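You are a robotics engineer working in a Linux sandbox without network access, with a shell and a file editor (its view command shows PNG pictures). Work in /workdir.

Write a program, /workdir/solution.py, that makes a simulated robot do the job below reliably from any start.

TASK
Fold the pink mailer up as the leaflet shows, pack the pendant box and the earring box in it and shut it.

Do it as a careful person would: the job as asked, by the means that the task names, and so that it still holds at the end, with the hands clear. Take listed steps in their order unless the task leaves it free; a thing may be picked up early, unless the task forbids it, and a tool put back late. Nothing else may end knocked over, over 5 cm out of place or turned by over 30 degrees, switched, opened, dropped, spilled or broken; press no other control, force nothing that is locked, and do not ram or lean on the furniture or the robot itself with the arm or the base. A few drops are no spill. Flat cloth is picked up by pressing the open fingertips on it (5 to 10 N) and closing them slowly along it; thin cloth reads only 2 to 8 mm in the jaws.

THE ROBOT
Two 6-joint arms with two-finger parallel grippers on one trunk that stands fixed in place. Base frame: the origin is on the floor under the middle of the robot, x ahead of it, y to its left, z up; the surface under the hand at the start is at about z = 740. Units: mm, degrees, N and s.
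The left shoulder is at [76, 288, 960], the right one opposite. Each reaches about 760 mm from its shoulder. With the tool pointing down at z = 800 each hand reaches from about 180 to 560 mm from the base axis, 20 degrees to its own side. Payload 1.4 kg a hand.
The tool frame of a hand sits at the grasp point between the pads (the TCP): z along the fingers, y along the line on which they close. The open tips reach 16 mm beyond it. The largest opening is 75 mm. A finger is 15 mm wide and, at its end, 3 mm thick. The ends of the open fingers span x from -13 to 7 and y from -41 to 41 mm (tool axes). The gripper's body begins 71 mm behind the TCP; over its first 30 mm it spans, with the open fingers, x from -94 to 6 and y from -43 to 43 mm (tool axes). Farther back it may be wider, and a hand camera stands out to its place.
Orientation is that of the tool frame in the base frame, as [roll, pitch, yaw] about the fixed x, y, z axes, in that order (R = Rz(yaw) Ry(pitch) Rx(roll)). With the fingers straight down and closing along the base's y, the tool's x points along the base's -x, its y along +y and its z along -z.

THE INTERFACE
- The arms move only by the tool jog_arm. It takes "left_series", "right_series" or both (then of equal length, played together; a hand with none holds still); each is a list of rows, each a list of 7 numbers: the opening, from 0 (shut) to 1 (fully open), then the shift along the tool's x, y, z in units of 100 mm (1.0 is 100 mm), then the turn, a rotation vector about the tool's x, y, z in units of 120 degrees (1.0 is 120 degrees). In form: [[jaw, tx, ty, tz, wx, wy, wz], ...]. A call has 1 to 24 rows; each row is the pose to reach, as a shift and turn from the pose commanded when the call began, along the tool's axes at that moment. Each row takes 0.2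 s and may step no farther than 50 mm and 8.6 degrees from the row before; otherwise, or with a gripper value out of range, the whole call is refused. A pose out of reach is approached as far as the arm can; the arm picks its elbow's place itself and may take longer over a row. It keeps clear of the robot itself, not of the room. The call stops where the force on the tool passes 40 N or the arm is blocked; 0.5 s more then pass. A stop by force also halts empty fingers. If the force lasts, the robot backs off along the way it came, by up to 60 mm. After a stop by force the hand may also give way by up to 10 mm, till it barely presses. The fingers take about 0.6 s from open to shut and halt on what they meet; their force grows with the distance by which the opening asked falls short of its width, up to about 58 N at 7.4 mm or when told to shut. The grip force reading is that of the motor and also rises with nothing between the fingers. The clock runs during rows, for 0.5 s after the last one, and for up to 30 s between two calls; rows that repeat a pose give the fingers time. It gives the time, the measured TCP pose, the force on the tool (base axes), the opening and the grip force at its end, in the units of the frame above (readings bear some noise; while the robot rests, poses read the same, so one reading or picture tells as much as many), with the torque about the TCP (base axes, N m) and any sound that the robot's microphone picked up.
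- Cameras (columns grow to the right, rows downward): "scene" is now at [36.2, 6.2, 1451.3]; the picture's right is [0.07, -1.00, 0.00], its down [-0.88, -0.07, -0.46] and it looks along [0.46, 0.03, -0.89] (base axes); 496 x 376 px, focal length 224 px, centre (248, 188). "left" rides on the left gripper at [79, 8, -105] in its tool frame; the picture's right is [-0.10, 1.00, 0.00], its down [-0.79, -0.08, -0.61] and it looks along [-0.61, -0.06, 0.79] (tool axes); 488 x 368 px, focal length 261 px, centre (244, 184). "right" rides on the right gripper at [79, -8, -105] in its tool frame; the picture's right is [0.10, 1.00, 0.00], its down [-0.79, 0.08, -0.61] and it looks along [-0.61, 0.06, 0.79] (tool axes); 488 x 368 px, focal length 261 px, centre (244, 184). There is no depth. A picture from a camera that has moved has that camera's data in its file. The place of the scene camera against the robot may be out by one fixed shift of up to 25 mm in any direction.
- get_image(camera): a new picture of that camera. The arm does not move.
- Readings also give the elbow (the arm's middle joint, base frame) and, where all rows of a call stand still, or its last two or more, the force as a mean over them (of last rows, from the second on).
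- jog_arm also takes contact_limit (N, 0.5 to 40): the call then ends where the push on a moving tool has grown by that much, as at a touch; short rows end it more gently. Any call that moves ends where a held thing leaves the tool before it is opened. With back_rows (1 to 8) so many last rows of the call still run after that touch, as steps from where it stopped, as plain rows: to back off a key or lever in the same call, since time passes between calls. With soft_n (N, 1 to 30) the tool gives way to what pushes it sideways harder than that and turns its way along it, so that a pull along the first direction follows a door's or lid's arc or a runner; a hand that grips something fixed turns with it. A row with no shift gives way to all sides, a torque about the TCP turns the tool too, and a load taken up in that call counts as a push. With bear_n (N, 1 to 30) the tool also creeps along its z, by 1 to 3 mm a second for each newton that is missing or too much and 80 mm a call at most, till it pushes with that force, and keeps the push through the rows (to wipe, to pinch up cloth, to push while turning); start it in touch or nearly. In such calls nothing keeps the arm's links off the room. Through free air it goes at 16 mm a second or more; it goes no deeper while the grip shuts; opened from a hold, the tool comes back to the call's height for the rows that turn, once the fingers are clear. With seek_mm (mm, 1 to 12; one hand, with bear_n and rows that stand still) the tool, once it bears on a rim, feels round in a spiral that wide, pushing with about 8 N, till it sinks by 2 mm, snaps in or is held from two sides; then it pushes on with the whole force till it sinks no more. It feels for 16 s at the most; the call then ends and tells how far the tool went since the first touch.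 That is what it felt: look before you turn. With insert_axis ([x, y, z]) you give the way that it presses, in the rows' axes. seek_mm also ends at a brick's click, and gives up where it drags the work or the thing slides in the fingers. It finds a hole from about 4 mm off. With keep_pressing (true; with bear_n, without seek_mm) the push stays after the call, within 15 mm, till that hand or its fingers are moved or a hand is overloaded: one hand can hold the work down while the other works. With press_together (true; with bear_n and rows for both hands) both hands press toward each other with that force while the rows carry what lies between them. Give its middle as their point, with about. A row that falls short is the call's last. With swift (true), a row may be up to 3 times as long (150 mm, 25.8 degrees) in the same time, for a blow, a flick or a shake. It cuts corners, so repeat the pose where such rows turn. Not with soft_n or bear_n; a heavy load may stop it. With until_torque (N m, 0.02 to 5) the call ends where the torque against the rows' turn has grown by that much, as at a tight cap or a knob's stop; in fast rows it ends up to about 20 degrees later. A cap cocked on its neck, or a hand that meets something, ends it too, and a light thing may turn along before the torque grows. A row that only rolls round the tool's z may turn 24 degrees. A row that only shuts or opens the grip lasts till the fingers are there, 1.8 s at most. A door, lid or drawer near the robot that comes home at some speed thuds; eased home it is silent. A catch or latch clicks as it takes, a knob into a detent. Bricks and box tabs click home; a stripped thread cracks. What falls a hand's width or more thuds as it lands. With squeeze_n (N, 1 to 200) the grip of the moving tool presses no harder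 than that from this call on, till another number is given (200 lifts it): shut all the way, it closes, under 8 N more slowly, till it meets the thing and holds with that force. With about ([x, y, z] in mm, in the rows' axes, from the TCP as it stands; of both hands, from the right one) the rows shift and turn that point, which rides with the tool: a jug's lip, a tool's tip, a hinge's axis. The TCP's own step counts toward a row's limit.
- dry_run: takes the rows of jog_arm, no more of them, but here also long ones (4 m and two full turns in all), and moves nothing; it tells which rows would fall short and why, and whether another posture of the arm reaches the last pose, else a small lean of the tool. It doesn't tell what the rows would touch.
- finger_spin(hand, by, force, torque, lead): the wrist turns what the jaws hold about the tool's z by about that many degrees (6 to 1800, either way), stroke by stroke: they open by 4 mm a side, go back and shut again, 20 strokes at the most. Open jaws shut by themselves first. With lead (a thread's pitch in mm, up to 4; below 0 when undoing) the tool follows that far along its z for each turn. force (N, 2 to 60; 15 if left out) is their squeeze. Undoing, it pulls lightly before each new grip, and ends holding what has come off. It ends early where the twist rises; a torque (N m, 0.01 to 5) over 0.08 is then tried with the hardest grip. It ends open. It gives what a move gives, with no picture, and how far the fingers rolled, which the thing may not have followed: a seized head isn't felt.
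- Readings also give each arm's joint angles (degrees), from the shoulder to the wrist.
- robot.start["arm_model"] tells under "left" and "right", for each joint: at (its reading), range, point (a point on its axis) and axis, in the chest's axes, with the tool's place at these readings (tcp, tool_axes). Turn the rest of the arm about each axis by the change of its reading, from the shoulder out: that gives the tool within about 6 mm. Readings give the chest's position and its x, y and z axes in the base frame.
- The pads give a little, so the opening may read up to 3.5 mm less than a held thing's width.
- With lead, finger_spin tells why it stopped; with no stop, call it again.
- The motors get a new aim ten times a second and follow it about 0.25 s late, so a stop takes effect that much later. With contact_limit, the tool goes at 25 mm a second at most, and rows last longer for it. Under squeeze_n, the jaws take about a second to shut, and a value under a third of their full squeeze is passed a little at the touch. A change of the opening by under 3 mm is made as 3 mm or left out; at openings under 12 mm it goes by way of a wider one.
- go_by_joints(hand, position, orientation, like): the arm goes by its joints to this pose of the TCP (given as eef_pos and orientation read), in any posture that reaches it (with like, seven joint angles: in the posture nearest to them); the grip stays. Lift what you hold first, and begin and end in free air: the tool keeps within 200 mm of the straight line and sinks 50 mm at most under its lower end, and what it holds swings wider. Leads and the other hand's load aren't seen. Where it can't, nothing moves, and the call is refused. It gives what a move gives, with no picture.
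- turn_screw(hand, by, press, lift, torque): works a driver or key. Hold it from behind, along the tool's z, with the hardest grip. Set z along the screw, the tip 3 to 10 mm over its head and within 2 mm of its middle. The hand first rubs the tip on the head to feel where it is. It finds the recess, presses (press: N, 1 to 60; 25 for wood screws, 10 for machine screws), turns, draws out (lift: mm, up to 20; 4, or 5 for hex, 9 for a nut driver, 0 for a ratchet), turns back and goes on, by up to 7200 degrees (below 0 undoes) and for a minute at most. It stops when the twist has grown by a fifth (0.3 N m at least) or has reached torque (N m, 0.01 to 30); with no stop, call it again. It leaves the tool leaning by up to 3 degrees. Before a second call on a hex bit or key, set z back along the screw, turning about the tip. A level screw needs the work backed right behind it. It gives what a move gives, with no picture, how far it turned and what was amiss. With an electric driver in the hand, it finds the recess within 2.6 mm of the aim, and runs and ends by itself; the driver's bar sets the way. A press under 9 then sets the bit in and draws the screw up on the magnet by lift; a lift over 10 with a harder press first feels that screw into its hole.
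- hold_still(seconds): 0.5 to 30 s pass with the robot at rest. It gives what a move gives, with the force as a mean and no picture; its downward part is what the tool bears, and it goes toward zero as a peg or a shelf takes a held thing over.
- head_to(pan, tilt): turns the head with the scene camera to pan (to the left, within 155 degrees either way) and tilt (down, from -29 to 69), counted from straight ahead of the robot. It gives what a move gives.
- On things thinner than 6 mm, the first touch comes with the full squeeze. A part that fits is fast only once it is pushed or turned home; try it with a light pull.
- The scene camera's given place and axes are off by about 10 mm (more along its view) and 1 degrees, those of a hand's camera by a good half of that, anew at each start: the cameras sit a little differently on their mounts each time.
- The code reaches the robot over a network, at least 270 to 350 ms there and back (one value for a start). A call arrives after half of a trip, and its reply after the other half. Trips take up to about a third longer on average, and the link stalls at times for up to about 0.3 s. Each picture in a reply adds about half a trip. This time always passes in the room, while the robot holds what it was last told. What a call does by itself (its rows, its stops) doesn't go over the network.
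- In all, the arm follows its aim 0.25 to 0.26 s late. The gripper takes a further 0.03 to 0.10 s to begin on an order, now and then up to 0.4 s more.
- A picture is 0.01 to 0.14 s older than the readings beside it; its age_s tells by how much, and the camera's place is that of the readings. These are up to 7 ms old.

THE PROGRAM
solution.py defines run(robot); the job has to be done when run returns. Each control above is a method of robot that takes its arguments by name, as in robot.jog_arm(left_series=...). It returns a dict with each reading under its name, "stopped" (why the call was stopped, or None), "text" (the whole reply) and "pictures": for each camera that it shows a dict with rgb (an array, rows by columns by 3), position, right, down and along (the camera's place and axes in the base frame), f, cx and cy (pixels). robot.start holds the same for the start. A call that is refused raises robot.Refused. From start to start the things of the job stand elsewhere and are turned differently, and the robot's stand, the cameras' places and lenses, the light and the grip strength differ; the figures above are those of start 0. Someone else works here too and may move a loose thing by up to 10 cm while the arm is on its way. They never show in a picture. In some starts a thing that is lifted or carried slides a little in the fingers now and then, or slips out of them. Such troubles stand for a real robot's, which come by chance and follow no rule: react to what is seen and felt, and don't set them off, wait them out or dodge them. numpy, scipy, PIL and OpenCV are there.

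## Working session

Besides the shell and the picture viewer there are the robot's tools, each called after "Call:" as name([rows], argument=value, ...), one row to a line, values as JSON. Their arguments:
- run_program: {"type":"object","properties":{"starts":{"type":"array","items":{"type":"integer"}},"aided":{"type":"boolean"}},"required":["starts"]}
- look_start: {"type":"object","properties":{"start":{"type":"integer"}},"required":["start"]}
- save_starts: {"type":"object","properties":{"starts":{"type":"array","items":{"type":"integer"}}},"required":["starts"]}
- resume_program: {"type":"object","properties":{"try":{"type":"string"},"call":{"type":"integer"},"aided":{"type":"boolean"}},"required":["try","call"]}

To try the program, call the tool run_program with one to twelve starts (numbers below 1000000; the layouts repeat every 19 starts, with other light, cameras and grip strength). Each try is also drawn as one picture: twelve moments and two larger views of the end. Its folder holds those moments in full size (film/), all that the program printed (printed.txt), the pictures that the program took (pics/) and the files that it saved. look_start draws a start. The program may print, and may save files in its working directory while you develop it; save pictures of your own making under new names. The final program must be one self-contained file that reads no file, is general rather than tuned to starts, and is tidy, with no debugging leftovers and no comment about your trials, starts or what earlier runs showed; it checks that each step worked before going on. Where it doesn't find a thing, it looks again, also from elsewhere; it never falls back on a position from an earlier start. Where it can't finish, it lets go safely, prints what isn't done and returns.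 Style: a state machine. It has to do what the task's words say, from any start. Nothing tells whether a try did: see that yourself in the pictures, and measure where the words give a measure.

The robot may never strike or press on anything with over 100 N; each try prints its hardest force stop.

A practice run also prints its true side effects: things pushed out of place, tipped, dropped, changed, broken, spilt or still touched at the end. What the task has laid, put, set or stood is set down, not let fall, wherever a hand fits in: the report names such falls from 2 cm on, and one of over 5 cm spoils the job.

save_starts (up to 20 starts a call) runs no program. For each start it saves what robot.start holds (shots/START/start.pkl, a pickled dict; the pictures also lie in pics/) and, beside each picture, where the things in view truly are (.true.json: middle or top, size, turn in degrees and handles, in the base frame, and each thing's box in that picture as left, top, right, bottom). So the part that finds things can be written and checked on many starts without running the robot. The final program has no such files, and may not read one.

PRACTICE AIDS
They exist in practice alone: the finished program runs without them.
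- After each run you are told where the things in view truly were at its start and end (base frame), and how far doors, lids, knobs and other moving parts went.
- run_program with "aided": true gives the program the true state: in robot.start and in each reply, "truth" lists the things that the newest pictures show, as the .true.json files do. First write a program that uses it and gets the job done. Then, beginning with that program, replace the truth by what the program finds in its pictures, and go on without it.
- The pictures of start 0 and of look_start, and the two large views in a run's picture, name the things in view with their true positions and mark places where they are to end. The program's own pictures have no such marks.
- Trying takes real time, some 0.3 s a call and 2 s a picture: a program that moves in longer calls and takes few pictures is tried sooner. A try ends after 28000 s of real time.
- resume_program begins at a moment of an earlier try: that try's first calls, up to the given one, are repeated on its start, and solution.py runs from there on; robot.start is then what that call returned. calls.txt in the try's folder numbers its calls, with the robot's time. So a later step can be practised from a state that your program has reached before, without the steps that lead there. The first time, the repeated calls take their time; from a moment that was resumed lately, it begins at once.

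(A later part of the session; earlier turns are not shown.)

```bash
cd /workdir && cat src/g_strokes.py src/h_holds.py
```

```text
# ---------------------------------------------------------------- planning strokes

FINGER = 3.0    # thickness of a fingertip
ELASTIC = 13.0  # a crease springs back fully from this angle
MOST_COST = 150


def lacking(have, need):
    """Cost of having less room than is wanted."""
    return 10 * (np.maximum(need - have, 0) / need) ** 2 + 20 * np.maximum(-have, 0) / need


def standing(mailer, but=()):
    """The card that stands clear of the table."""
    card = mailer.outline([name for name in PANELS if name not in but] + ["base"])
    return card[card[:, 2] > TABLE + 2 * CARD]


@dataclass
class Mark:
    """One moment of a stroke: how the mailer stands, where the fingertip is and how it pushes."""
    mailer: Mailer
    place: np.ndarray
    way: np.ndarray
    force: float = 0.0
    gap: float = 0.0  # how far the fingers keep from the card

    def ahead(self, gap=10):
        return replace(self, place=self.place - gap * self.way, force=0, gap=gap)


class Strokes(Watch):
    """Chooses how to hold a hand so that only its fingertips touch the card, and pushes panels over."""

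    def postures(self, hand, places, axes, points):
        tips = places - np.einsum("...ij,...j->...i", axes, np.asarray(points, float))
        return self.arms[hand].posture(self.mailer.world(tips), self.mailer.axes @ axes)

    def cost(self, hand, postures, jaw, force, mailer, touched, others=None):
        """How cramped each posture is, among the card, the other things, and the balls `others` or the other arm."""
        arm, other, chain = self.arms[hand], self.arms[OTHER[hand]], Chain(hand, postures)
        others = other.outline(other.q, other.jaw) if others is None else others
        push = chain.torques(chain.tcp + chain.axes @ TIP, force @ self.mailer.axes.T)
        commands, untouched = postures + (1 / STIFFNESS + FLEX) * push, standing(mailer, touched)
        around = np.concatenate([ROBOT_BODY, *self.things.values()])
        terms = [3 * lacking(np.minimum(joint_margin(postures), joint_margin(commands) + 5), 16),
                 lacking(arm.headroom(postures, jaw)[1], 20),
                 lacking(np.min(arm.clearance(postures, jaw, around), 0), 30),
                 lacking(np.min(arm.clearance(postures, jaw, others), 0) - 25, 40),
                 lacking(arm.clearance(postures, jaw, mailer.outline())[1], 26)]
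        if len(untouched):
            terms.append(lacking(arm.clearance(postures, jaw, untouched)[0], 14))
        if np.any(force):
            terms.append(3 * lacking(np.min(arm.clearance(commands, jaw, ROBOT_BODY), 0), 15))
            terms.append(5 * (norm(Chain(hand, commands).tcp - chain.tcp) / MOST_LEAD) ** 4)
        return sum(terms)

    def best(self, hand, options, touched=(), others=None, bias=0):
        """Of several lists of aims, the one that leaves the most room."""
        costs = np.zeros((len(options), len(options[0])))
        for k, aims in enumerate(zip(*options)):
            places, axes, points, jaws, forces = (np.array([getattr(aim, key) for aim in aims], float)
                                                  for key in ("place", "axes", "point", "jaw", "force"))
            postures = self.postures(hand, places, axes, points)
            able = (joint_margin(postures) > 3) & np.isfinite(costs).all(1)
            costs[~able, k] = np.inf
            if able.any():
                costs[able, k] = self.cost(hand, postures[able], jaws.max(), forces[able],
                                           self.mailer.folded(aims[0].folds), touched, others)
        chosen = np.argmin(costs.sum(1) + bias)
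        self.accept(hand, costs[chosen], options[chosen])
        return options[chosen]

    def accept(self, hand, costs, aims):
        if max(costs) > MOST_COST:
            raise Trouble(f"the {hand} hand has no room for its stroke")

    def plan(self, hand, marks, touched):
        """Aims with which the shut fingers push the touched panels through the marks."""
        arm, steps = self.arms[hand], []
        for mark in marks:
            points = corner(POSES, mark.way)
            able = joint_margin(self.postures(hand, mark.place, POSES, points)) > 4
            if not able.any():
                raise Trouble(f"the {hand} hand cannot reach the {touched[0]}")
            axes, points, back, pushed = POSES[able], points[able], np.full(able.sum(), 40.0), mark.mailer.outline(touched)
            for _ in range(7):
                postures = self.postures(hand, mark.place - back[:, None] * mark.way, axes, points)
                back = np.clip(back - arm.clearance(postures, 0, pushed)[0] + .7 * mark.gap, 0, 40)
            postures = self.postures(hand, mark.place - back[:, None] * mark.way, axes, points)
            cost = self.cost(hand, postures, 0, mark.force * mark.way, mark.mailer, touched)
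            cost += (back / 8) ** 2 + lacking(arm.headroom(postures, 0)[0], 4) + 1e3 * (joint_margin(postures) < 3)
            kept = np.argsort(cost)[:500]
            steps.append([values[kept] for values in (cost, postures, axes, points, back)])
        total, links = steps[0][0], []
        for before, after in zip(steps, steps[1:]):
            change = after[1][:, None] - before[1]
            ways = total + dot(change, change) / 300
            links.append(ways.argmin(1))
            total = ways.min(1) + after[0]
        chosen = [total.argmin()]
        for link in links[::-1]:
            chosen.insert(0, link[chosen[0]])
        aims = [Aim(mark.place - back[k] * mark.way, axes[k], 0, mark.force * mark.way, points[k])
                for mark, (_, _, axes, points, back), k in zip(marks, steps, chosen)]
        self.accept(hand, [step[0][k] for step, k in zip(steps, chosen)], aims)
        return aims

    def swept(self, hand, aims):
        return np.concatenate([self.arms[hand].outline(self.posture(hand, aim), aim.jaw) for aim in aims])

    def mark_on(self, name, angle, point, moment=0, panel=None, way=1, folds=None):
        """The mark for folding a crease further (`way` 1) or back (-1) to an angle, by a point of the flat blank."""
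        mailer = self.mailer.folded({**(folds or {}), name: angle})
        axes, shift = mailer.frames[panel or name]
        radius = (vec(*point, 0) - PANELS[name].hinge) @ PANELS[name].outward
        bent = np.clip(way * (angle - self.mailer.folds[name]) / ELASTIC, 0, 1)
        return Mark(mailer, shift + axes @ vec(*point, CARD * (way < 0)), way * axes[:, 2], bent * moment / radius)

    def riding(self, aim, name, before, after):
        """Where an aim that rides on a panel comes to when the folds change."""
        (a, p), (b, q) = (self.mailer.folded(folds).frames[name] for folds in (before, after))
        return replace(aim, place=b @ a.T @ (aim.place - p) + q, axes=b @ a.T @ aim.axes, folds=after)

    def carried(self, aim, goal):
        """Where an aim that rides with the mailer comes to when the mailer goes to `goal`."""
        spin = self.mailer.axes.T @ goal.axes
        return replace(aim, place=self.mailer.local(goal.world(aim.place)), axes=spin @ aim.axes, force=spin @ aim.force)

    def approach(self, hand, *aims, within=2.0):
        """Travels to the first aim, checks from there where the mailer is, and comes to rest at the last."""
        self.travel(hand, aims[0])
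        self.glance(hand)
        self.move(**{hand: aims[-1:]})
        self.settle(hand, within)

    def push(self, hand, marks, touched, rest):
        """Pushes a panel through the marks, and lets it spring back. At the mark `rest` it has left the fingers.

        Gives how far the fingers stayed short of the last mark.
        """
        aims = self.plan(hand, marks, touched)
        self.approach(hand, aims[0], within=2.5)
        self.move(step=7, **{hand: aims[1:]})
        lag = (aims[-1].place - self.where(hand, aims[-1].point)) @ marks[-1].way
        back = aims[-2:rest:-1] + [aims[rest].moved(-8 * marks[rest].way)]
        self.move(step=14, **{hand: [aim.slack() for aim in back]})
        return lag


# ---------------------------------------------------------------- holding and moving the mailer

def side_wall(side):
    return [f"{side} {name}" for name in ("outer wall", "wall top", "inner wall")]


def ears(side):
    return [f"{side} back ear", f"{side} front ear"]


WALL_MIDDLE = 84.5       # Y of the middle of a rolled side wall
WALL_TOP = 66.0
DOUBLE_WALL = (6, 13.5)  # what the jaws read on a side wall that is latched


@dataclass
class Hold:
    hand: str
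    kind: str            # "pin", "clasp", "wall" or "rim"
    force: np.ndarray
    way_out: np.ndarray


class Holds(Strokes):
    """Ways in which one hand keeps the mailer still for the other, and in which the mailer is moved."""

    def __init__(self, robot):
        super().__init__(robot)
        self.holds = {}

    def holding(self, hand):
        return self.holds[hand].kind if hand in self.holds else None

    def bear_down(self, hand, aim, kind, force, way_out):
        self.holds[hand] = Hold(hand, kind, force, way_out)
        self.move(least=3, **{hand: [aim.pushing(-3 * EZ), aim.pushing(force)]})

    def release(self, hand):
        """Lets go of the mailer, if this hand holds it."""
        hold = self.holds.pop(hand, None)
        if hold:
            aim = self.now(hand)
            self.move(least=3, **{hand: [aim.pushing(hold.force / 6), aim]})
            if hold.kind != "pin":
                self.grip(hand, 25)
            self.move(**{hand: [aim.moved(hold.way_out, jaw=self.arms[hand].jaw)]})

    def clear(self, *hands):
        for hand in hands:
            self.release(hand)
            self.park(hand)

    def pin(self, hand, places, stroke, wall, most):
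        """Presses the flat card on the table with shut fingers, clear of the other hand's stroke and the wall's swing."""
        poses = POSES[::2][POSES[::2, 2, 2] < -cos(47)]
        options = [[Aim(vec(*place, CARD), axes, 0, -20 * EZ, corner(axes, -EZ))] for place in places for axes in poses]
        card = [standing(self.mailer.folded({wall: angle}))[::2] for angle in np.arange(most, self.mailer.folds[wall], -9)]
        others = np.r_[self.swept(OTHER[hand], stroke), np.concatenate(card) - [0, 0, 0, 20]]
        aim = self.best(hand, options, others=others, bias=np.tile(16 * (1 + poses[:, 2, 2]), len(places)))[0].slack()
        self.approach(hand, aim.moved(25 * EZ), aim.moved(3 * EZ))
        self.bear_down(hand, aim, "pin", -20 * EZ, 25 * EZ)

    def clasp(self, hand):
        """Draws the half-raised front wall upright between the jaws, and presses its foot on the table."""
        s, options = SIDE[hand], []
        for y, lean, camera in itertools.product((25, 35, 45), (0, 10, 20, 30, 40), (90, -90)):
            axes = turn(-3 * EY) @ tool(camera, lean, 90 * s)
            options.append([Aim(vec(x, s * y, CARD), axes, jaw,
                                point=corner(axes, -EZ) * EX + np.sign(axes[0, 1]) * jaw / 2 * EY)
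                            for x, jaw in ((-48, 66), (-51, 3))])
        middle = balls(self.mailer.world(sheet(vec(-100, 0, 60), 200 * EX, 200 * EZ, 20)), -10)
        wide, shut = self.best(hand, options, ["front wall"], middle)
        self.approach(hand, wide.moved(70 * EZ), wide.moved(5 * EZ))
        self.move(least=3, **{hand: [wide.pushing(-4 * EZ)]})
        self.move(step=2.5, **{hand: [shut.pushing(-4 * EZ)]})
        self.grip(hand, 0, 40)
        self.bear_down(hand, replace(shut, jaw=0), "clasp", -16 * EZ, 70 * EZ)

    def take_wall(self, hand):
        """Grips the latched side wall on the hand's own side, and presses it on the table."""
        options = [[Aim(vec(x, SIDE[hand] * WALL_MIDDLE, 40), tool(camera, lean, 180), 30, -12 * EZ)]
                   for x in (-20, -10, 0) for lean in (10, 20, 30, 40) for camera in (180, 0)]
        aim = self.best(hand, options, side_wall(hand) + ears(hand))[0].slack()
        self.approach(hand, aim.drawn_back(45))
        self.move(**{hand: [aim]})
        self.settle(hand, 1.5)
        if not DOUBLE_WALL[0] < self.grip(hand, 0) < DOUBLE_WALL[1]:
            raise Trouble(f"the {hand} hand has missed its wall")
        self.bear_down(hand, replace(aim, jaw=0), "wall", -12 * EZ, 70 * EZ)

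    def take_rim(self, hand):
        """Sets the slightly open jaws on the outer edge of a side wall, out of the lid's way."""
        s, jaw, force, options = SIDE[hand], 10, vec(0, -3 * SIDE[hand], -16), []
        for lean, x in itertools.product((52, 58), (-15, 0)):
            axes = tool(180, lean, 90 * s)
            options.append([Aim(vec(x, s * (89.5 - jaw * cos(lean)), WALL_TOP), axes, jaw, force,
                                vec(2, np.sign(axes[2, 1]) * jaw / 2, 0))])
        aim = self.best(hand, options, PANELS)[0].slack()
        self.approach(hand, aim.moved((0, 22 * s, 10)), aim.moved((0, 10 * s, 4)), within=1.2)
        self.move(step=4, least=3, **{hand: [aim.moved((0, -3 * s, 4))]})
        self.bear_down(hand, aim.moved(-3 * s * EY), "rim", force, vec(0, 30 * s, 30))

    # -- moving the mailer

    def gap(self, mailer, names=("leaflet", *SIZES)):
        """How far the mailer keeps from these things."""
        card = cKDTree(mailer.outline()[:, :3])
        return min([(card.query(thing[:, :3])[0] - thing[:, 3]).min() for name, thing in self.things.items() if name in names] + [100])

    def course(self, goal):
        """Poses by which the mailer gets to `goal`, turning early or late so as to keep off the other things."""
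        start, end = np.array([[m.x, m.y, wrap(m.yaw)] for m in (self.mailer, goal)])
        share = np.linspace(0, 1, 9)[1:, None]
        courses = [[Mailer(*pose, self.mailer.folds) for pose in start + (end - start) * share ** np.array(haste)]
                   for haste in ((1, 1, 1), (1, 1, 2), (1, 1, .6), (2, .7, 2), (.7, 2, 2))]
        return max(courses, key=lambda course: min(15, *map(self.gap, course)))

    def carry(self, goal, clamp=5, press=3):
        """Clamps the blank between both hands, by a flat edge on either side, and slides it over the table."""
        course, spots = self.course(goal), {"back ear": (78, 135), "inner wall": (0, WALL_END), "front ear": (-78, 135)}
        flat = {name: spot for name, spot in spots.items()
                if all(self.mailer.place(f"{side} {name}", vec(spot[0], s * spot[1], 0))[2] < 2 for side, s in SIDE.items())}
        aims = self.clamping(list(flat.values()), course)

        def both(make):
            return {hand: make(aims[hand], s) for hand, s in SIDE.items()}

        def along(aim, s):
            path = [self.carried(aim.pushing((0, -s * clamp, -press)), pose) for pose in course]
            way = path[-1].place - aim.place
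            return [a.pushing(a.force + .9 * press * way / max(norm(way), 20)) for a in path]

        for hand, s in SIDE.items():
            self.travel(hand, aims[hand].moved((0, 12 * s, 30)))
        self.glance("right")
        self.move(step=6, **both(lambda a, s: [a.moved(12 * s * EY, force=-press * EZ)]))
        self.move(step=3, least=4, **both(lambda a, s: [a.pushing((0, -s * force, -press)) for force in (3, clamp + 1)]))
        self.move(step=8, **both(along))
        self.mailer = course[-1]
        self.move(step=8, least=3, **both(lambda a, s: [a.moved(12 * s * EY, force=-EZ), a.moved((0, 24 * s, 8)),
                                                        a.moved((0, 28 * s, 50))]))

    def clamping(self, spots, course):
        """For each hand, the aim at the pair of edges by which both can best follow the course."""
        choices = []
        for spot, hand in itertools.product(spots, SIDE):
            s, tilts = SIDE[hand], np.arange(0, 45, 5)
            aims = [Aim(vec(spot[0], s * (spot[1] + 1.5), 0), turn(-tilt * EY) @ tool(180, 11, 90 * s),
                        point=(7.5 * min(1, tilt / 10), 0, 0)) for tilt in tilts]
            costs = .06 * tilts
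            for ridden in zip(*([aim.moved(14 * s * EY), self.carried(aim, course[3]), self.carried(aim, course[-1])]
                                for aim in aims)):
                postures = np.array([self.posture(hand, aim) for aim in ridden])
                costs = costs + self.cost(hand, postures, 0, 0 * EZ, Mailer(0, 0, 0), PANELS, ROBOT_BODY)
                costs[joint_margin(postures) < 3] = np.inf
            choices.append((costs.min(), aims[costs.argmin()]))
        left, right = min(zip(choices[::2], choices[1::2]), key=lambda pair: pair[0][0] + pair[1][0])
        self.accept("left", [left[0]], [left[1]])
        self.accept("right", [right[0]], [right[1]])
        return {"left": left[1], "right": right[1]}

    def drag(self, hand, goal):
        """Lifts the mailer a little with the hand that grips it, and sets it down at `goal`."""
        aim, course = self.now(hand), self.course(goal)
        self.move(least=3, **{hand: [aim, aim.moved(10 * EZ)]})
        self.move(**{hand: [self.carried(aim.moved(10 * EZ), pose) for pose in course[1::2]]})
        self.mailer = course[-1]
        self.move(least=3, **{hand: [aim, aim.pushing(self.holds[hand].force)]})
```

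```bash
cd /workdir && cat src/i_folds.py src/j_pack.py
```

```text
# ---------------------------------------------------------------- the folds

class Folds(Holds):
    """The strokes that fold the mailer. Each is done by one hand, while the other holds if need be."""

    # -- getting under the flat card

    def hook(self, hand, edge, azimuth, angle=30, press=20):
        """One fingertip pins the card behind a crease while the other draws the panel's edge up."""
        out, axis, half = heading(azimuth), heading(azimuth + 90), 37.0

        def aim(axes, swing=0, width=half, force=0, share=1.0, jaw=None):
            way = np.sign(axes[:, 1] @ out)
            pin = corner(axes, -EZ) * EX - way * width * EY
            point, axes = pin + way * width * (1 - share) * EY, turn(-swing * axis) @ axes
            place = vec(*edge, CARD) - 2 * half * out + axes @ (point - pin)
            return Aim(place, axes, 2 * width if jaw is None else jaw, -force * EZ, point)

        ways = list(itertools.product(range(-30, 31, 10), (90, -90)))
        starts = [turn(2.4 * axis) @ turn(tilt * out) @ tool(azimuth + side) for tilt, side in ways]
        axes = self.best(hand, [[aim(axes, swing, force=press) for swing in (0, angle)] for axes in starts],
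                         bias=[(tilt / 15) ** 2 for tilt, _ in ways])[0].axes
        feeler = aim(axes, -2, share=-1).moved(2.6 * EZ)
        self.approach(hand, feeler.moved(7 * out + 30 * EZ), feeler.moved(7 * out + 3 * EZ), within=1.2)
        self.move(least=3, **{hand: [feeler.moved(7 * out, force=-2.5 * EZ), feeler.moved(-3 * out, force=-2.5 * (EZ + out))]})
        shift = (self.where(hand, feeler.point) - feeler.place) * [1, 1, 0]
        self.move(least=2, **{hand: [aim(axes, force=force, share=share).moved(shift)
                                     for force, share in ((press / 2, .2), (press, .6))]})
        width = min(half, (self.grip(hand, 0, 7) or 70) / 2)
        self.move(step=24, **{hand: [aim(axes, swing, width, press, jaw=0).moved(shift) for swing in (0, angle)]})
        self.grip(hand, OPEN)
        self.move(**{hand: [aim(axes, .6 * angle).moved(shift), aim(axes, .5 * angle).moved(shift + 45 * EZ)]})

    def scoop(self, name, edge, depth, axes):
        """Aims that slip one finger under a panel's raised edge, tilt the panel and close on it."""
        jaw, edge, out, folds = 24, vec(*edge, 0), PANELS[name].outward, {name: 40}
        lower = corner(axes, -EZ) * EX - np.sign(axes[2, 1]) * jaw / 2 * EY
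        held = self.mailer.folded(folds).place(name, edge - depth * out + CARD / 2 * EZ)
        aim = Aim(edge + 7 * out + FINGER * abs(axes[2, 1]) * EZ, axes, jaw, point=lower)
        return [aim, aim.moved(-13 * out + 1.5 * EZ), Aim(held, axes, jaw, EZ - out, lower, folds),
                Aim(held, axes, CARD + 2, EZ - out, lower * EX, folds)]

    def lift(self, hand, name, edge, depth, wall, grips, force, squeeze, pins):
        """Slips under a hooked panel, grips it and swings it up with its wall.

        The best of the `grips` is taken: a skew at the start, and how far the card turns between the pads after that.
        """
        options = []
        for skew, twist in grips:
            aims = self.scoop(name, edge, depth, tool(180, 50, 90 * SIDE[hand]) @ turn(skew * EY))
            for angle, share in ((13, 1), (30, 1), (50, 1), (70, 1), (96, 1), (70, 0), (50, 0)):
                folds = {**aims[3].folds, wall: angle, **({"lid": 6} if wall == "back wall" else {})}
                aim = self.riding(aims[3], name, aims[3].folds, folds)
                aims.append(replace(aim, jaw=0, axes=aim.axes @ turn(twist * angle / 90 * EY),
                                    force=share * force * self.mailer.folded(folds).frames[name][0][:, 2]))
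            options.append(aims)
        aims = self.best(hand, options, [name])
        self.pin(OTHER[hand], pins, aims[2::2], wall, 100)
        self.approach(hand, aims[0].moved(25 * EZ), aims[0].moved(5 * EZ), within=1.2)
        self.move(least=4, **{hand: [aims[0].moved(-3 * EZ, force=-1.5 * EZ)]})
        shift = (self.where(hand, aims[0].point) - aims[0].place) * EZ
        self.move(least=2, **{hand: [aims[0].moved(shift + 2 * EZ)]})
        self.settle(hand, 1)
        self.move(step=4, least=2, **{hand: [aim.moved(shift) for aim in aims[1:4]]})
        self.grip(hand, 0, squeeze)
        self.move(step=10, **{hand: aims[4:]})
        self.move(least=3, **{hand: [replace(aims[-1], jaw=40), aims[-1].drawn_back(50, jaw=40)]})

    # -- the back and front walls

    def lift_back_wall(self):
        self.lift("left", "left lid wing", (180, 131.3), 25, "back wall",
                  itertools.product((-35, -25, -15, -5), (30, 45, 60, 75)), 2, 5, list(itertools.product((-50, -35), (-45, -20, 0))))

    def lift_front_wall(self):
        self.lift("right", "right front ear", (-104, -130), 35, "front wall",
                  itertools.product((-10, 0, 10, 20), (-30, -45, -60, -75)), 4, 20, list(itertools.product((-5, 5), (45, 20, 0))))

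    def push_back_wall(self, hand, deep):
        """Pushes the back wall and lid over from behind; `deep`, so far that the wall stays upright afterwards."""
        s, start = SIDE[hand], self.mailer.folds["back wall"]

        def mark(angle, folds=None):
            point = np.interp(angle, (63, 75, 95, 115), (170, 150, 128, 109)), np.interp(angle, (63, 95, 115), (65, 42, 25))
            moment = np.interp(angle, (130, 150, 165), (140, 800, 950))
            return self.mark_on("back wall", angle, (point[0], s * point[1]), moment, folds=folds)

        angles = [*np.linspace(start + 15, 130, max(2, int((135 - start) / 17))), *((145, 158, 168) if deep else (140,))]
        marks = [mark(start).ahead()] + [mark(angle) for angle in angles]
        splayed = {f"{side} back ear": -42 for side in SIDE} if deep else {}
        out = [mark(angle, splayed) for angle in ((135, 112, 100) if deep else (115, 95, 78))]
        aims = self.plan(hand, marks + out[:2] + [out[2].ahead(25)], ["lid", "back wall", f"{hand} lid wing", f"{hand} back ear"])
        aims, out = aims[:-3], aims[-3:]
        self.pin(OTHER[hand], [(x, -s * y) for x, y in ((-10, 143), (10, 143))] + [(0, -s * 180)] * (not deep),
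                 aims, "back wall", angles[-1] + 3)
        self.approach(hand, aims[0], within=2.5)
        self.move(step=7, **{hand: aims[1:-2]})
        for _ in range(3):
            self.move(step=5, **{hand: [aims[-2], aims[-1].moved(5 * marks[-1].mailer.frames["back wall"][0][:, 0])]})
            if not deep or (self.where(hand, aims[-1].point) - aims[-1].place)[2] < 5:
                break
            self.move(step=8, **{hand: [aims[-4].pushing(2 * marks[-4].way)]})
        self.move(**{hand: [aim.slack() for aim in aims[-2:-1] + out]})

    def nudge_back_wall(self, hand):
        """Sets the back wall upright again, so that its ear lies within the side wall."""
        point = (104, SIDE[hand] * 62)
        marks = [self.mark_on("back wall", min(self.mailer.folds["back wall"], 88), point).ahead(12),
                 replace(self.mark_on("back wall", 96, point), force=2.5)]
        self.push(hand, marks, ["back wall", f"{hand} back ear"], 0)

    def fold_ear(self, hand, ear):
        start, point = self.mailer.folds[ear], (75 if "back" in ear else -82, SIDE[hand] * 124)
        angles = np.linspace(start + 15, 166, int((166 - start) / 17))
        marks = [self.mark_on(ear, start, point).ahead()] + [self.mark_on(ear, angle, point, 45) for angle in angles]
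        self.push(hand, marks, [ear], np.sum(angles < 92))

    def open_wing(self, hand):
        """Pushes a lid wing back flat, out of the way of the ear and the side wall."""
        wing = f"{hand} lid wing"
        start, point = self.mailer.folds[wing], (182, SIDE[hand] * 120)
        marks = [self.mark_on(wing, angle, point, 70, way=-1) for angle in (start, start - 15, -15, -35, -50)]
        self.push(hand, [marks[0].ahead()] + marks[1:], [wing], 1)

    # -- the side walls

    def on_side_wall(self, side, x, outer, rolled, radius, lean, out, jaw, force, finger):
        """An aim with the inner face of one finger on the inner wall, `radius` mm from its crease."""
        s, folds = SIDE[side], dict(zip(side_wall(side), (outer, rolled / 2, rolled / 2)))
        axes, shift = self.mailer.folded(folds).frames[f"{side} inner wall"]
        return Aim(shift + axes @ vec(x, s * (INNER_HINGE + radius), 0), turn(-s * out * EX) @ tool(180, lean, 180), jaw,
                   force * axes[:, 2], vec(2, finger * s * jaw / 2, 0), folds)

    def raise_side_wall(self, hand):
        """While the other hand lifts the mailer a little, slips a finger under the side wall, and then raises it."""
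        other, options = OTHER[hand], []
        for x, lean in itertools.product((-10, 0), (20, 26, 32, 38)):
            under = self.on_side_wall(hand, x, 0, 0, 46, 0, 52, 44, 0, 1).moved(8 * EZ)
            stages = ((12, 22, 0, 52), (30, 24, .3, 50), (50, 24, .6, 44), (70, 24, 1, 36), (90, 26, 1, 30), (90, 55, 1, 26))
            options.append([under.moved(28 * SIDE[hand] * EY), under]
                           + [self.on_side_wall(hand, x, outer, rolled, 44, share * lean, out, 26, .8, 1)
                              for outer, rolled, share, out in stages])
        aims = self.best(hand, options, side_wall(hand) + ears(hand))
        self.approach(hand, aims[0].moved(20 * EZ), aims[0])
        held = self.now(other)
        self.move(least=3, **{other: [held, held.moved(22 * EZ)]})
        self.settle(other, 2)
        self.move(step=8, **{hand: aims[1:2]})
        self.move(least=3, **{other: [held, held.pushing(self.holds[other].force)]})
        self.move(step=10, **{hand: aims[2:]})
        self.move(**{hand: [aim.slack() for aim in (aims[-2], aims[-3], aims[-3].drawn_back(45))]})

    def roll_side_wall(self, hand):
        """Rolls the inner wall over the ears between the open jaws, and squeezes its tabs into their slots."""
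        s, names, options = SIDE[hand], side_wall(hand), []
        outer, top, inner = (self.mailer.folds[name] for name in names)
        rolled, done = min(top + inner, 50), dict.fromkeys(names, 90)
        stages = ((min(outer, 70) - 12, rolled, 20, 0), (min(outer, 70) + 10, rolled, 20, .8), (90, rolled + 12, 15, 1),
                  (90, 65, 8, 1.7), (90, 90, 0, 2), (90, 112, 0, 2), (90, 135, 0, 2))
        for x, lean in itertools.product((-10, 0, 8), (30, 36, 42)):
            options.append([self.on_side_wall(hand, x, a, b, 42, lean, out, 74, force, -1) for a, b, out, force in stages]
                           + [Aim(vec(x, s * WALL_MIDDLE, 32), tool(180, lean, 180), 70, point=2 * EX, folds=done)])
        aims = self.best(hand, options, names + ears(hand))
        self.approach(hand, aims[0], within=3)
        self.move(step=8, **{hand: aims[1:5]})
        self.move(step=6, **{hand: aims[5:]})
        self.grip(hand, 0, 16)
        self.grip(hand, 56)
        low = Aim(aims[-1].place * [1, 1, 0] + 12 * EZ, aims[-1].axes, 56)
        self.move(step=5, **{hand: [low.pushing(-3 * EZ)]})
        width = self.grip(hand, 0, 40)
        self.grip(hand, 30 if width < DOUBLE_WALL[1] else 70)
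        self.move(**{hand: [low.drawn_back(75, jaw=self.arms[hand].jaw)]})
        if not DOUBLE_WALL[0] < width < DOUBLE_WALL[1]:
            raise Trouble(f"the {hand} inner wall has not gone home")
        top = Aim(vec(0, s * WALL_MIDDLE, WALL_TOP + 1), low.axes, 3, point=corner(low.axes, -EZ) * EX)
        self.move(least=3, **{hand: [top.moved(10 * EZ)]})
        self.settle(hand, 2)
        self.move(least=3, **{hand: [top.pushing(-3 * EZ), top.pushing(-12 * EZ), top, top.moved(15 * EZ)]})

    # -- the lid

    def fold_tuck_flap(self, hand):
        """Grips the tuck flap from the side, and folds it over while it pulls the lid back against it."""
        s, name, depth, options = SIDE[hand], "tuck flap", 26, []
        axes, shift = self.mailer.frames[name]
        start = np.array([self.mailer.folds["lid"], self.mailer.folds[name]])
        stages = [(*(start + share * ((-33, 138) - start)), 4.5 * min(1, .3 + 1.5 * share))
                  for share in np.linspace(0, 1, 10)[1:]] + [(-20, 95, 1.5), (-10, 58, 0)]
        for skew, flip in itertools.product((0, 8, 16, 24, 32), (1, -1)):
            y, z = flip * EZ, vec(-sin(skew), -s * cos(skew), 0)
            aim = Aim(shift + axes @ vec(TUCK_HINGE + 33, s * (72.8 - depth), CARD / 2),
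                      axes @ np.column_stack([np.cross(y, z), y, z]), 30)
            options.append([aim.drawn_back(depth + 20), aim] + [
                replace(self.riding(aim, name, {}, {"lid": lid, name: tuck}), jaw=0,
                        force=-force * self.mailer.folded({"lid": lid}).frames["lid"][0][:, 2]) for lid, tuck, force in stages])
        aims = self.best(hand, options, [name])
        self.approach(hand, aims[0])
        self.move(step=8, **{hand: aims[1:2]})
        self.grip(hand, 0)
        self.move(**{hand: aims[2:]})
        self.move(least=3, **{hand: [replace(aims[-1], jaw=30), aims[-1].drawn_back(depth + 25, jaw=30)]})

    def fold_wing(self, hand):
        """Folds a lid wing over with one finger, and then pinches it flat on the lid to set its crease."""
        s, wing, options = SIDE[hand], f"{hand} lid wing", []
        start, lid = min(self.mailer.folds[wing], 60), self.mailer.folds["lid"]
        stages = [(start - 28, 0, 0), (start, 0, 0)] + [
            (angle, 1.8 + .4 * (angle > 100), np.interp(angle, (42, 125), (6, -2))) for angle in np.linspace(start + 20, 125, 6)]
        for lean, camera, spin in itertools.product((38, 46, 54, 62, 70, 78), (-90, 90), (0, -15, 15)):
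            axes, aims = turn(spin * s * EZ) @ tool(camera, lean, 90 * s), []
            for angle, force, give in stages:
                mark = self.mark_on(wing, angle, (168, s * (WING_HINGE + 40)), folds={"lid": lid + give})
                jaw = 74 if angle < 120 else 66
                point = vec(2, -np.sign(axes[0, 1]) * (jaw / 2 + np.interp(angle, (0, 60, 110), (6, 2, 0))), 0)
                aims.append(Aim(mark.place, axes, jaw, force * mark.way, point))
            pinch = Aim(self.mailer.place("lid", (166, s * 46, 4)), tool(camera, lean, 90 * s), 50, point=2 * EX)
            options.append(aims + [pinch, replace(pinch, jaw=6)])
        aims = self.best(hand, options, [wing, "lid"])[:-1]
        self.approach(hand, aims[0], within=2.5)
        self.drive(hand, aims[1:6])
        self.drive(hand, aims[6:])
        self.grip(hand, 0, 20)
        self.move(least=2, **{hand: [replace(aims[-1], jaw=0)]})
        self.grip(hand, 66)
        self.move(step=8, **{hand: [aim.slack() for aim in aims[-2:-5:-1] + [aims[-4].drawn_back(50)]]})

    def press_lid(self, hand, angle, force):
        start, point = self.mailer.folds["lid"], (205, SIDE[hand] * 10)
        angles = np.linspace(min(start + 13, angle - 3), angle, 4)
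        marks = [self.mark_on("lid", start, point).ahead(12)] + [self.mark_on("lid", a, point, 190) for a in angles]
        return self.push(hand, marks[:-1] + [replace(marks[-1], force=force)], ["lid", "tuck flap"], 1)

    def tuck_in(self, hand):
        """Spans the lid and the tuck flap with the jaws, bends the flap in and lowers it behind the front wall."""
        s, lid, tuck, options = SIDE[hand], self.mailer.folds["lid"], self.mailer.folds["tuck flap"], []
        level = max(lid + 3, 86 - tuck / 2)
        for camera, lean, y in itertools.product((90, -90), (0, 12, 24, 36), (0, 20 * s)):
            def span(lid, tuck, behind, press, push):
                folds = {"lid": lid, "tuck flap": tuck}
                mailer = self.mailer.folded(folds)
                back, front = mailer.place("lid", (TUCK_HINGE - behind, y, 0)), mailer.place("tuck flap", (TUCK_HINGE + 30, y, 0))
                slope = turn(-atan2(back[2] - front[2], back[0] - front[0]) * EY)
                axes, force = slope @ tool(camera, lean, 90 * s), mailer.frames["lid"][0] @ vec(-push, 0, press)
                return Aim((back + front) / 2, axes, norm(back - front), force, corner(axes, slope @ -EZ) * EX, folds)

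            first = span(level, tuck + 5, 44, 1, 0)
            point = first.point - np.sign(first.axes[0, 1]) * first.jaw / 2 * EY
            onto = [replace(first.slack(), place=self.mailer.folded({"lid": a}).place("tuck flap", (TUCK_HINGE + 30, y, 0)),
                            point=point, folds={}) for a in (lid - 12, lid)]
            options.append(onto + [first, span((level + 50) / 2, 88, 37, .5, 2), span(49, 124, 30, 0, 2.5),
                                   span(58, 124, 30, 1.2, 2), span(70, 124, 30, 1.6, 1)])
        aims = self.best(hand, options, ["lid", "tuck flap"])
        self.approach(hand, aims[0])
        self.move(step=6, **{hand: aims[1:3]})
        self.grip(hand, aims[2].jaw, 15)
        for aim in aims[3:]:
            self.move(step=3, least=5, **{hand: [aim]})
        self.move(least=4, **{hand: [replace(aims[-1], jaw=aims[-1].jaw + 20)]})
        self.move(step=8, **{hand: [aims[-1].slack().drawn_back(45, jaw=aims[-1].jaw + 20)]})


# ---------------------------------------------------------------- packing

SLOTS = {"pendant box": (6, 30), "earring box": (6, -32.5)}  # where the boxes go, in the mailer's frame
BOX_SQUEEZE = 20


class Packing(Folds):
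    """Finds the boxes, and lays them in the mailer."""

    def __init__(self, robot):
        super().__init__(robot)
        self.packed = set()
        self.cargo = None  # the hand that carries a box, the box's name, and the aims at which it is taken and put

    def floor_at(self, point):
        if (np.abs(self.mailer.local(point)[:2]) < (HALF_LENGTH, HALF_WIDTH)).all():
            return CARD
        return SIZES["board"][2] if "board" in self.blocks and self.blocks["board"].bears(point) else 0

    def pick_out(self, view, block, reach):
        """Notes the box, if the view shows it within `reach` mm of this place."""
        block, score = find_block(view, block, reach)
        if score > 1.1:
            self.note(find_block(view, replace(block, floor=self.floor_at(block.centre)), 12)[0])
        return score > 1.1

    def look_down(self, hand, block, reach):
        arm = self.arms[hand]
        postures = self.viewpoints(hand, block.centre, (200, 260, 320), POSES[::2])
        sight = arm.camera(postures)[0] - block.centre
        slant = atan2(norm(sight[:, :2]), sight[:, 2])
        self.swing(hand, postures[np.argmin(np.maximum(slant, 10) + norm((postures - arm.q) * EFFORT) / 15)], arm.jaw)
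        return self.pick_out(self.view(hand), block, reach)

    def find_box(self, hand, name):
        """Looks for a box where it was last seen, in the mailer, and then all over the table."""
        if name in self.blocks and self.look_down(hand, self.blocks[name], 120):
            return
        if self.look_down(hand, Block(name, self.mailer.x, self.mailer.y, 0, CARD), 80):
            return
        self.park(hand)
        for pan, tilt in HEAD_POSES[1:] + HEAD_POSES[:1]:
            self.robot.head_to(pan=pan, tilt=tilt)
            if self.pick_out(self.view("scene"), Block(name, 420, 0, 0, 0), 380) and self.look_down(hand, self.blocks[name], 60):
                return
        raise Trouble(f"the {name} is nowhere in sight")

    def in_its_slot(self, name):
        block = self.blocks[name]
        corners = self.mailer.local(Mailer(block.x, block.y, block.yaw).world(block.face(0, 100)))
        return norm(corners.mean(0)[:2] - SLOTS[name]) < 20 and (np.abs(corners[:, :2]) < (HALF_LENGTH, 80)).all()

    def take_box(self, hand, name):
        self.find_box(hand, name)
        if self.in_its_slot(name):
            return self.packed.add(name)
        block, (width, length, _), options = self.blocks[name], SIZES[name], []
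        centre = self.mailer.local(block.centre) * [1, 1, 0] + (block.floor + 3.5) * EZ
        for yaw, lean in itertools.product(range(90, 450, 90 if width == length else 180), (26, 32, 38, 44)):
            axes, spin = tool(180, lean, 180), turn((block.yaw + yaw - self.mailer.yaw) * EZ)
            point = corner(axes, -EZ) * EX
            put = Aim(vec(*SLOTS[name], CARD + 3.5) - 5 * EX, axes, width + 4, point=point)
            options.append([Aim(centre - 5 * spin[:, 0], spin @ axes, OPEN, point=point), put.moved(80 * EZ), put])
        things, self.things = self.things, {key: thing for key, thing in self.things.items() if key not in (name, "board")}
        try:
            take, _, put = self.best(hand, options)
        finally:
            self.things = things
        self.travel(hand, take.moved(50 * EZ))
        if not self.pick_out(self.view(hand), block, 20) or norm(self.blocks[name].centre - block.centre) > 8:
            raise Trouble(f"the {name} is not where it was")
        take = take.moved((self.blocks[name].centre - block.centre) @ self.mailer.axes * [1, 1, 0])
        self.move(**{hand: [take.moved(22 * EZ)]})
        self.settle(hand, 1.5)
        self.move(step=6, **{hand: [take]})
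        self.settle(hand, 1.5)
        self.grip(hand, 0, BOX_SQUEEZE)
        self.cargo, self.arms[hand].load = (hand, name, take.tip(self.mailer), put), 50
        self.things.pop(name, None)
        self.check_cargo()
        self.move(step=8, **{hand: [take.moved(40 * EZ if block.floor != CARD else 85 * EZ, jaw=0)]})
        self.check_cargo()

    def check_cargo(self):
        hand, name = self.cargo[:2]
        if abs(self.arms[hand].opening - SIZES[name][0] + 1) > 4:
            self.cargo, self.arms[hand].load = None, 0
            self.grip(hand, OPEN)
            raise Trouble(f"the {name} is not in the jaws")

    def put_box(self, hand):
        _, name, _, put = self.cargo
        held = replace(put, jaw=0)
        self.travel(hand, held.moved((-26, 0, 125)))
        self.check_cargo()
        self.move(**{hand: [held.moved(80 * EZ)]})
        self.glance(hand)
        self.move(**{hand: [held.moved(80 * EZ)]})
        self.settle(hand, 1.5)
        self.check_cargo()
        self.move(step=8, **{hand: [held.moved(8 * EZ)]})
        self.settle(hand, 1.5)
        self.move(least=3, **{hand: [held.pushing(-2 * EZ)]})
        self.cargo, self.arms[hand].load = None, 0
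        self.note(Block(name, *self.mailer.world(vec(*SLOTS[name], 0))[:2], self.mailer.yaw + 90, CARD))
        self.grip(hand, put.jaw + 2)
        self.move(step=8, **{hand: [put.moved(80 * EZ, jaw=put.jaw + 2)]})

    def put_box_back(self):
        hand, _, (tip, axes), _ = self.cargo
        aim = Aim(self.mailer.local(tip), self.mailer.axes.T @ axes)
        self.travel(hand, aim.moved(70 * EZ))
        self.move(step=8, **{hand: [aim]})
        self.cargo, self.arms[hand].load = None, 0
        self.grip(hand, OPEN)
        self.move(**{hand: [aim.moved(50 * EZ, jaw=OPEN)]})
```

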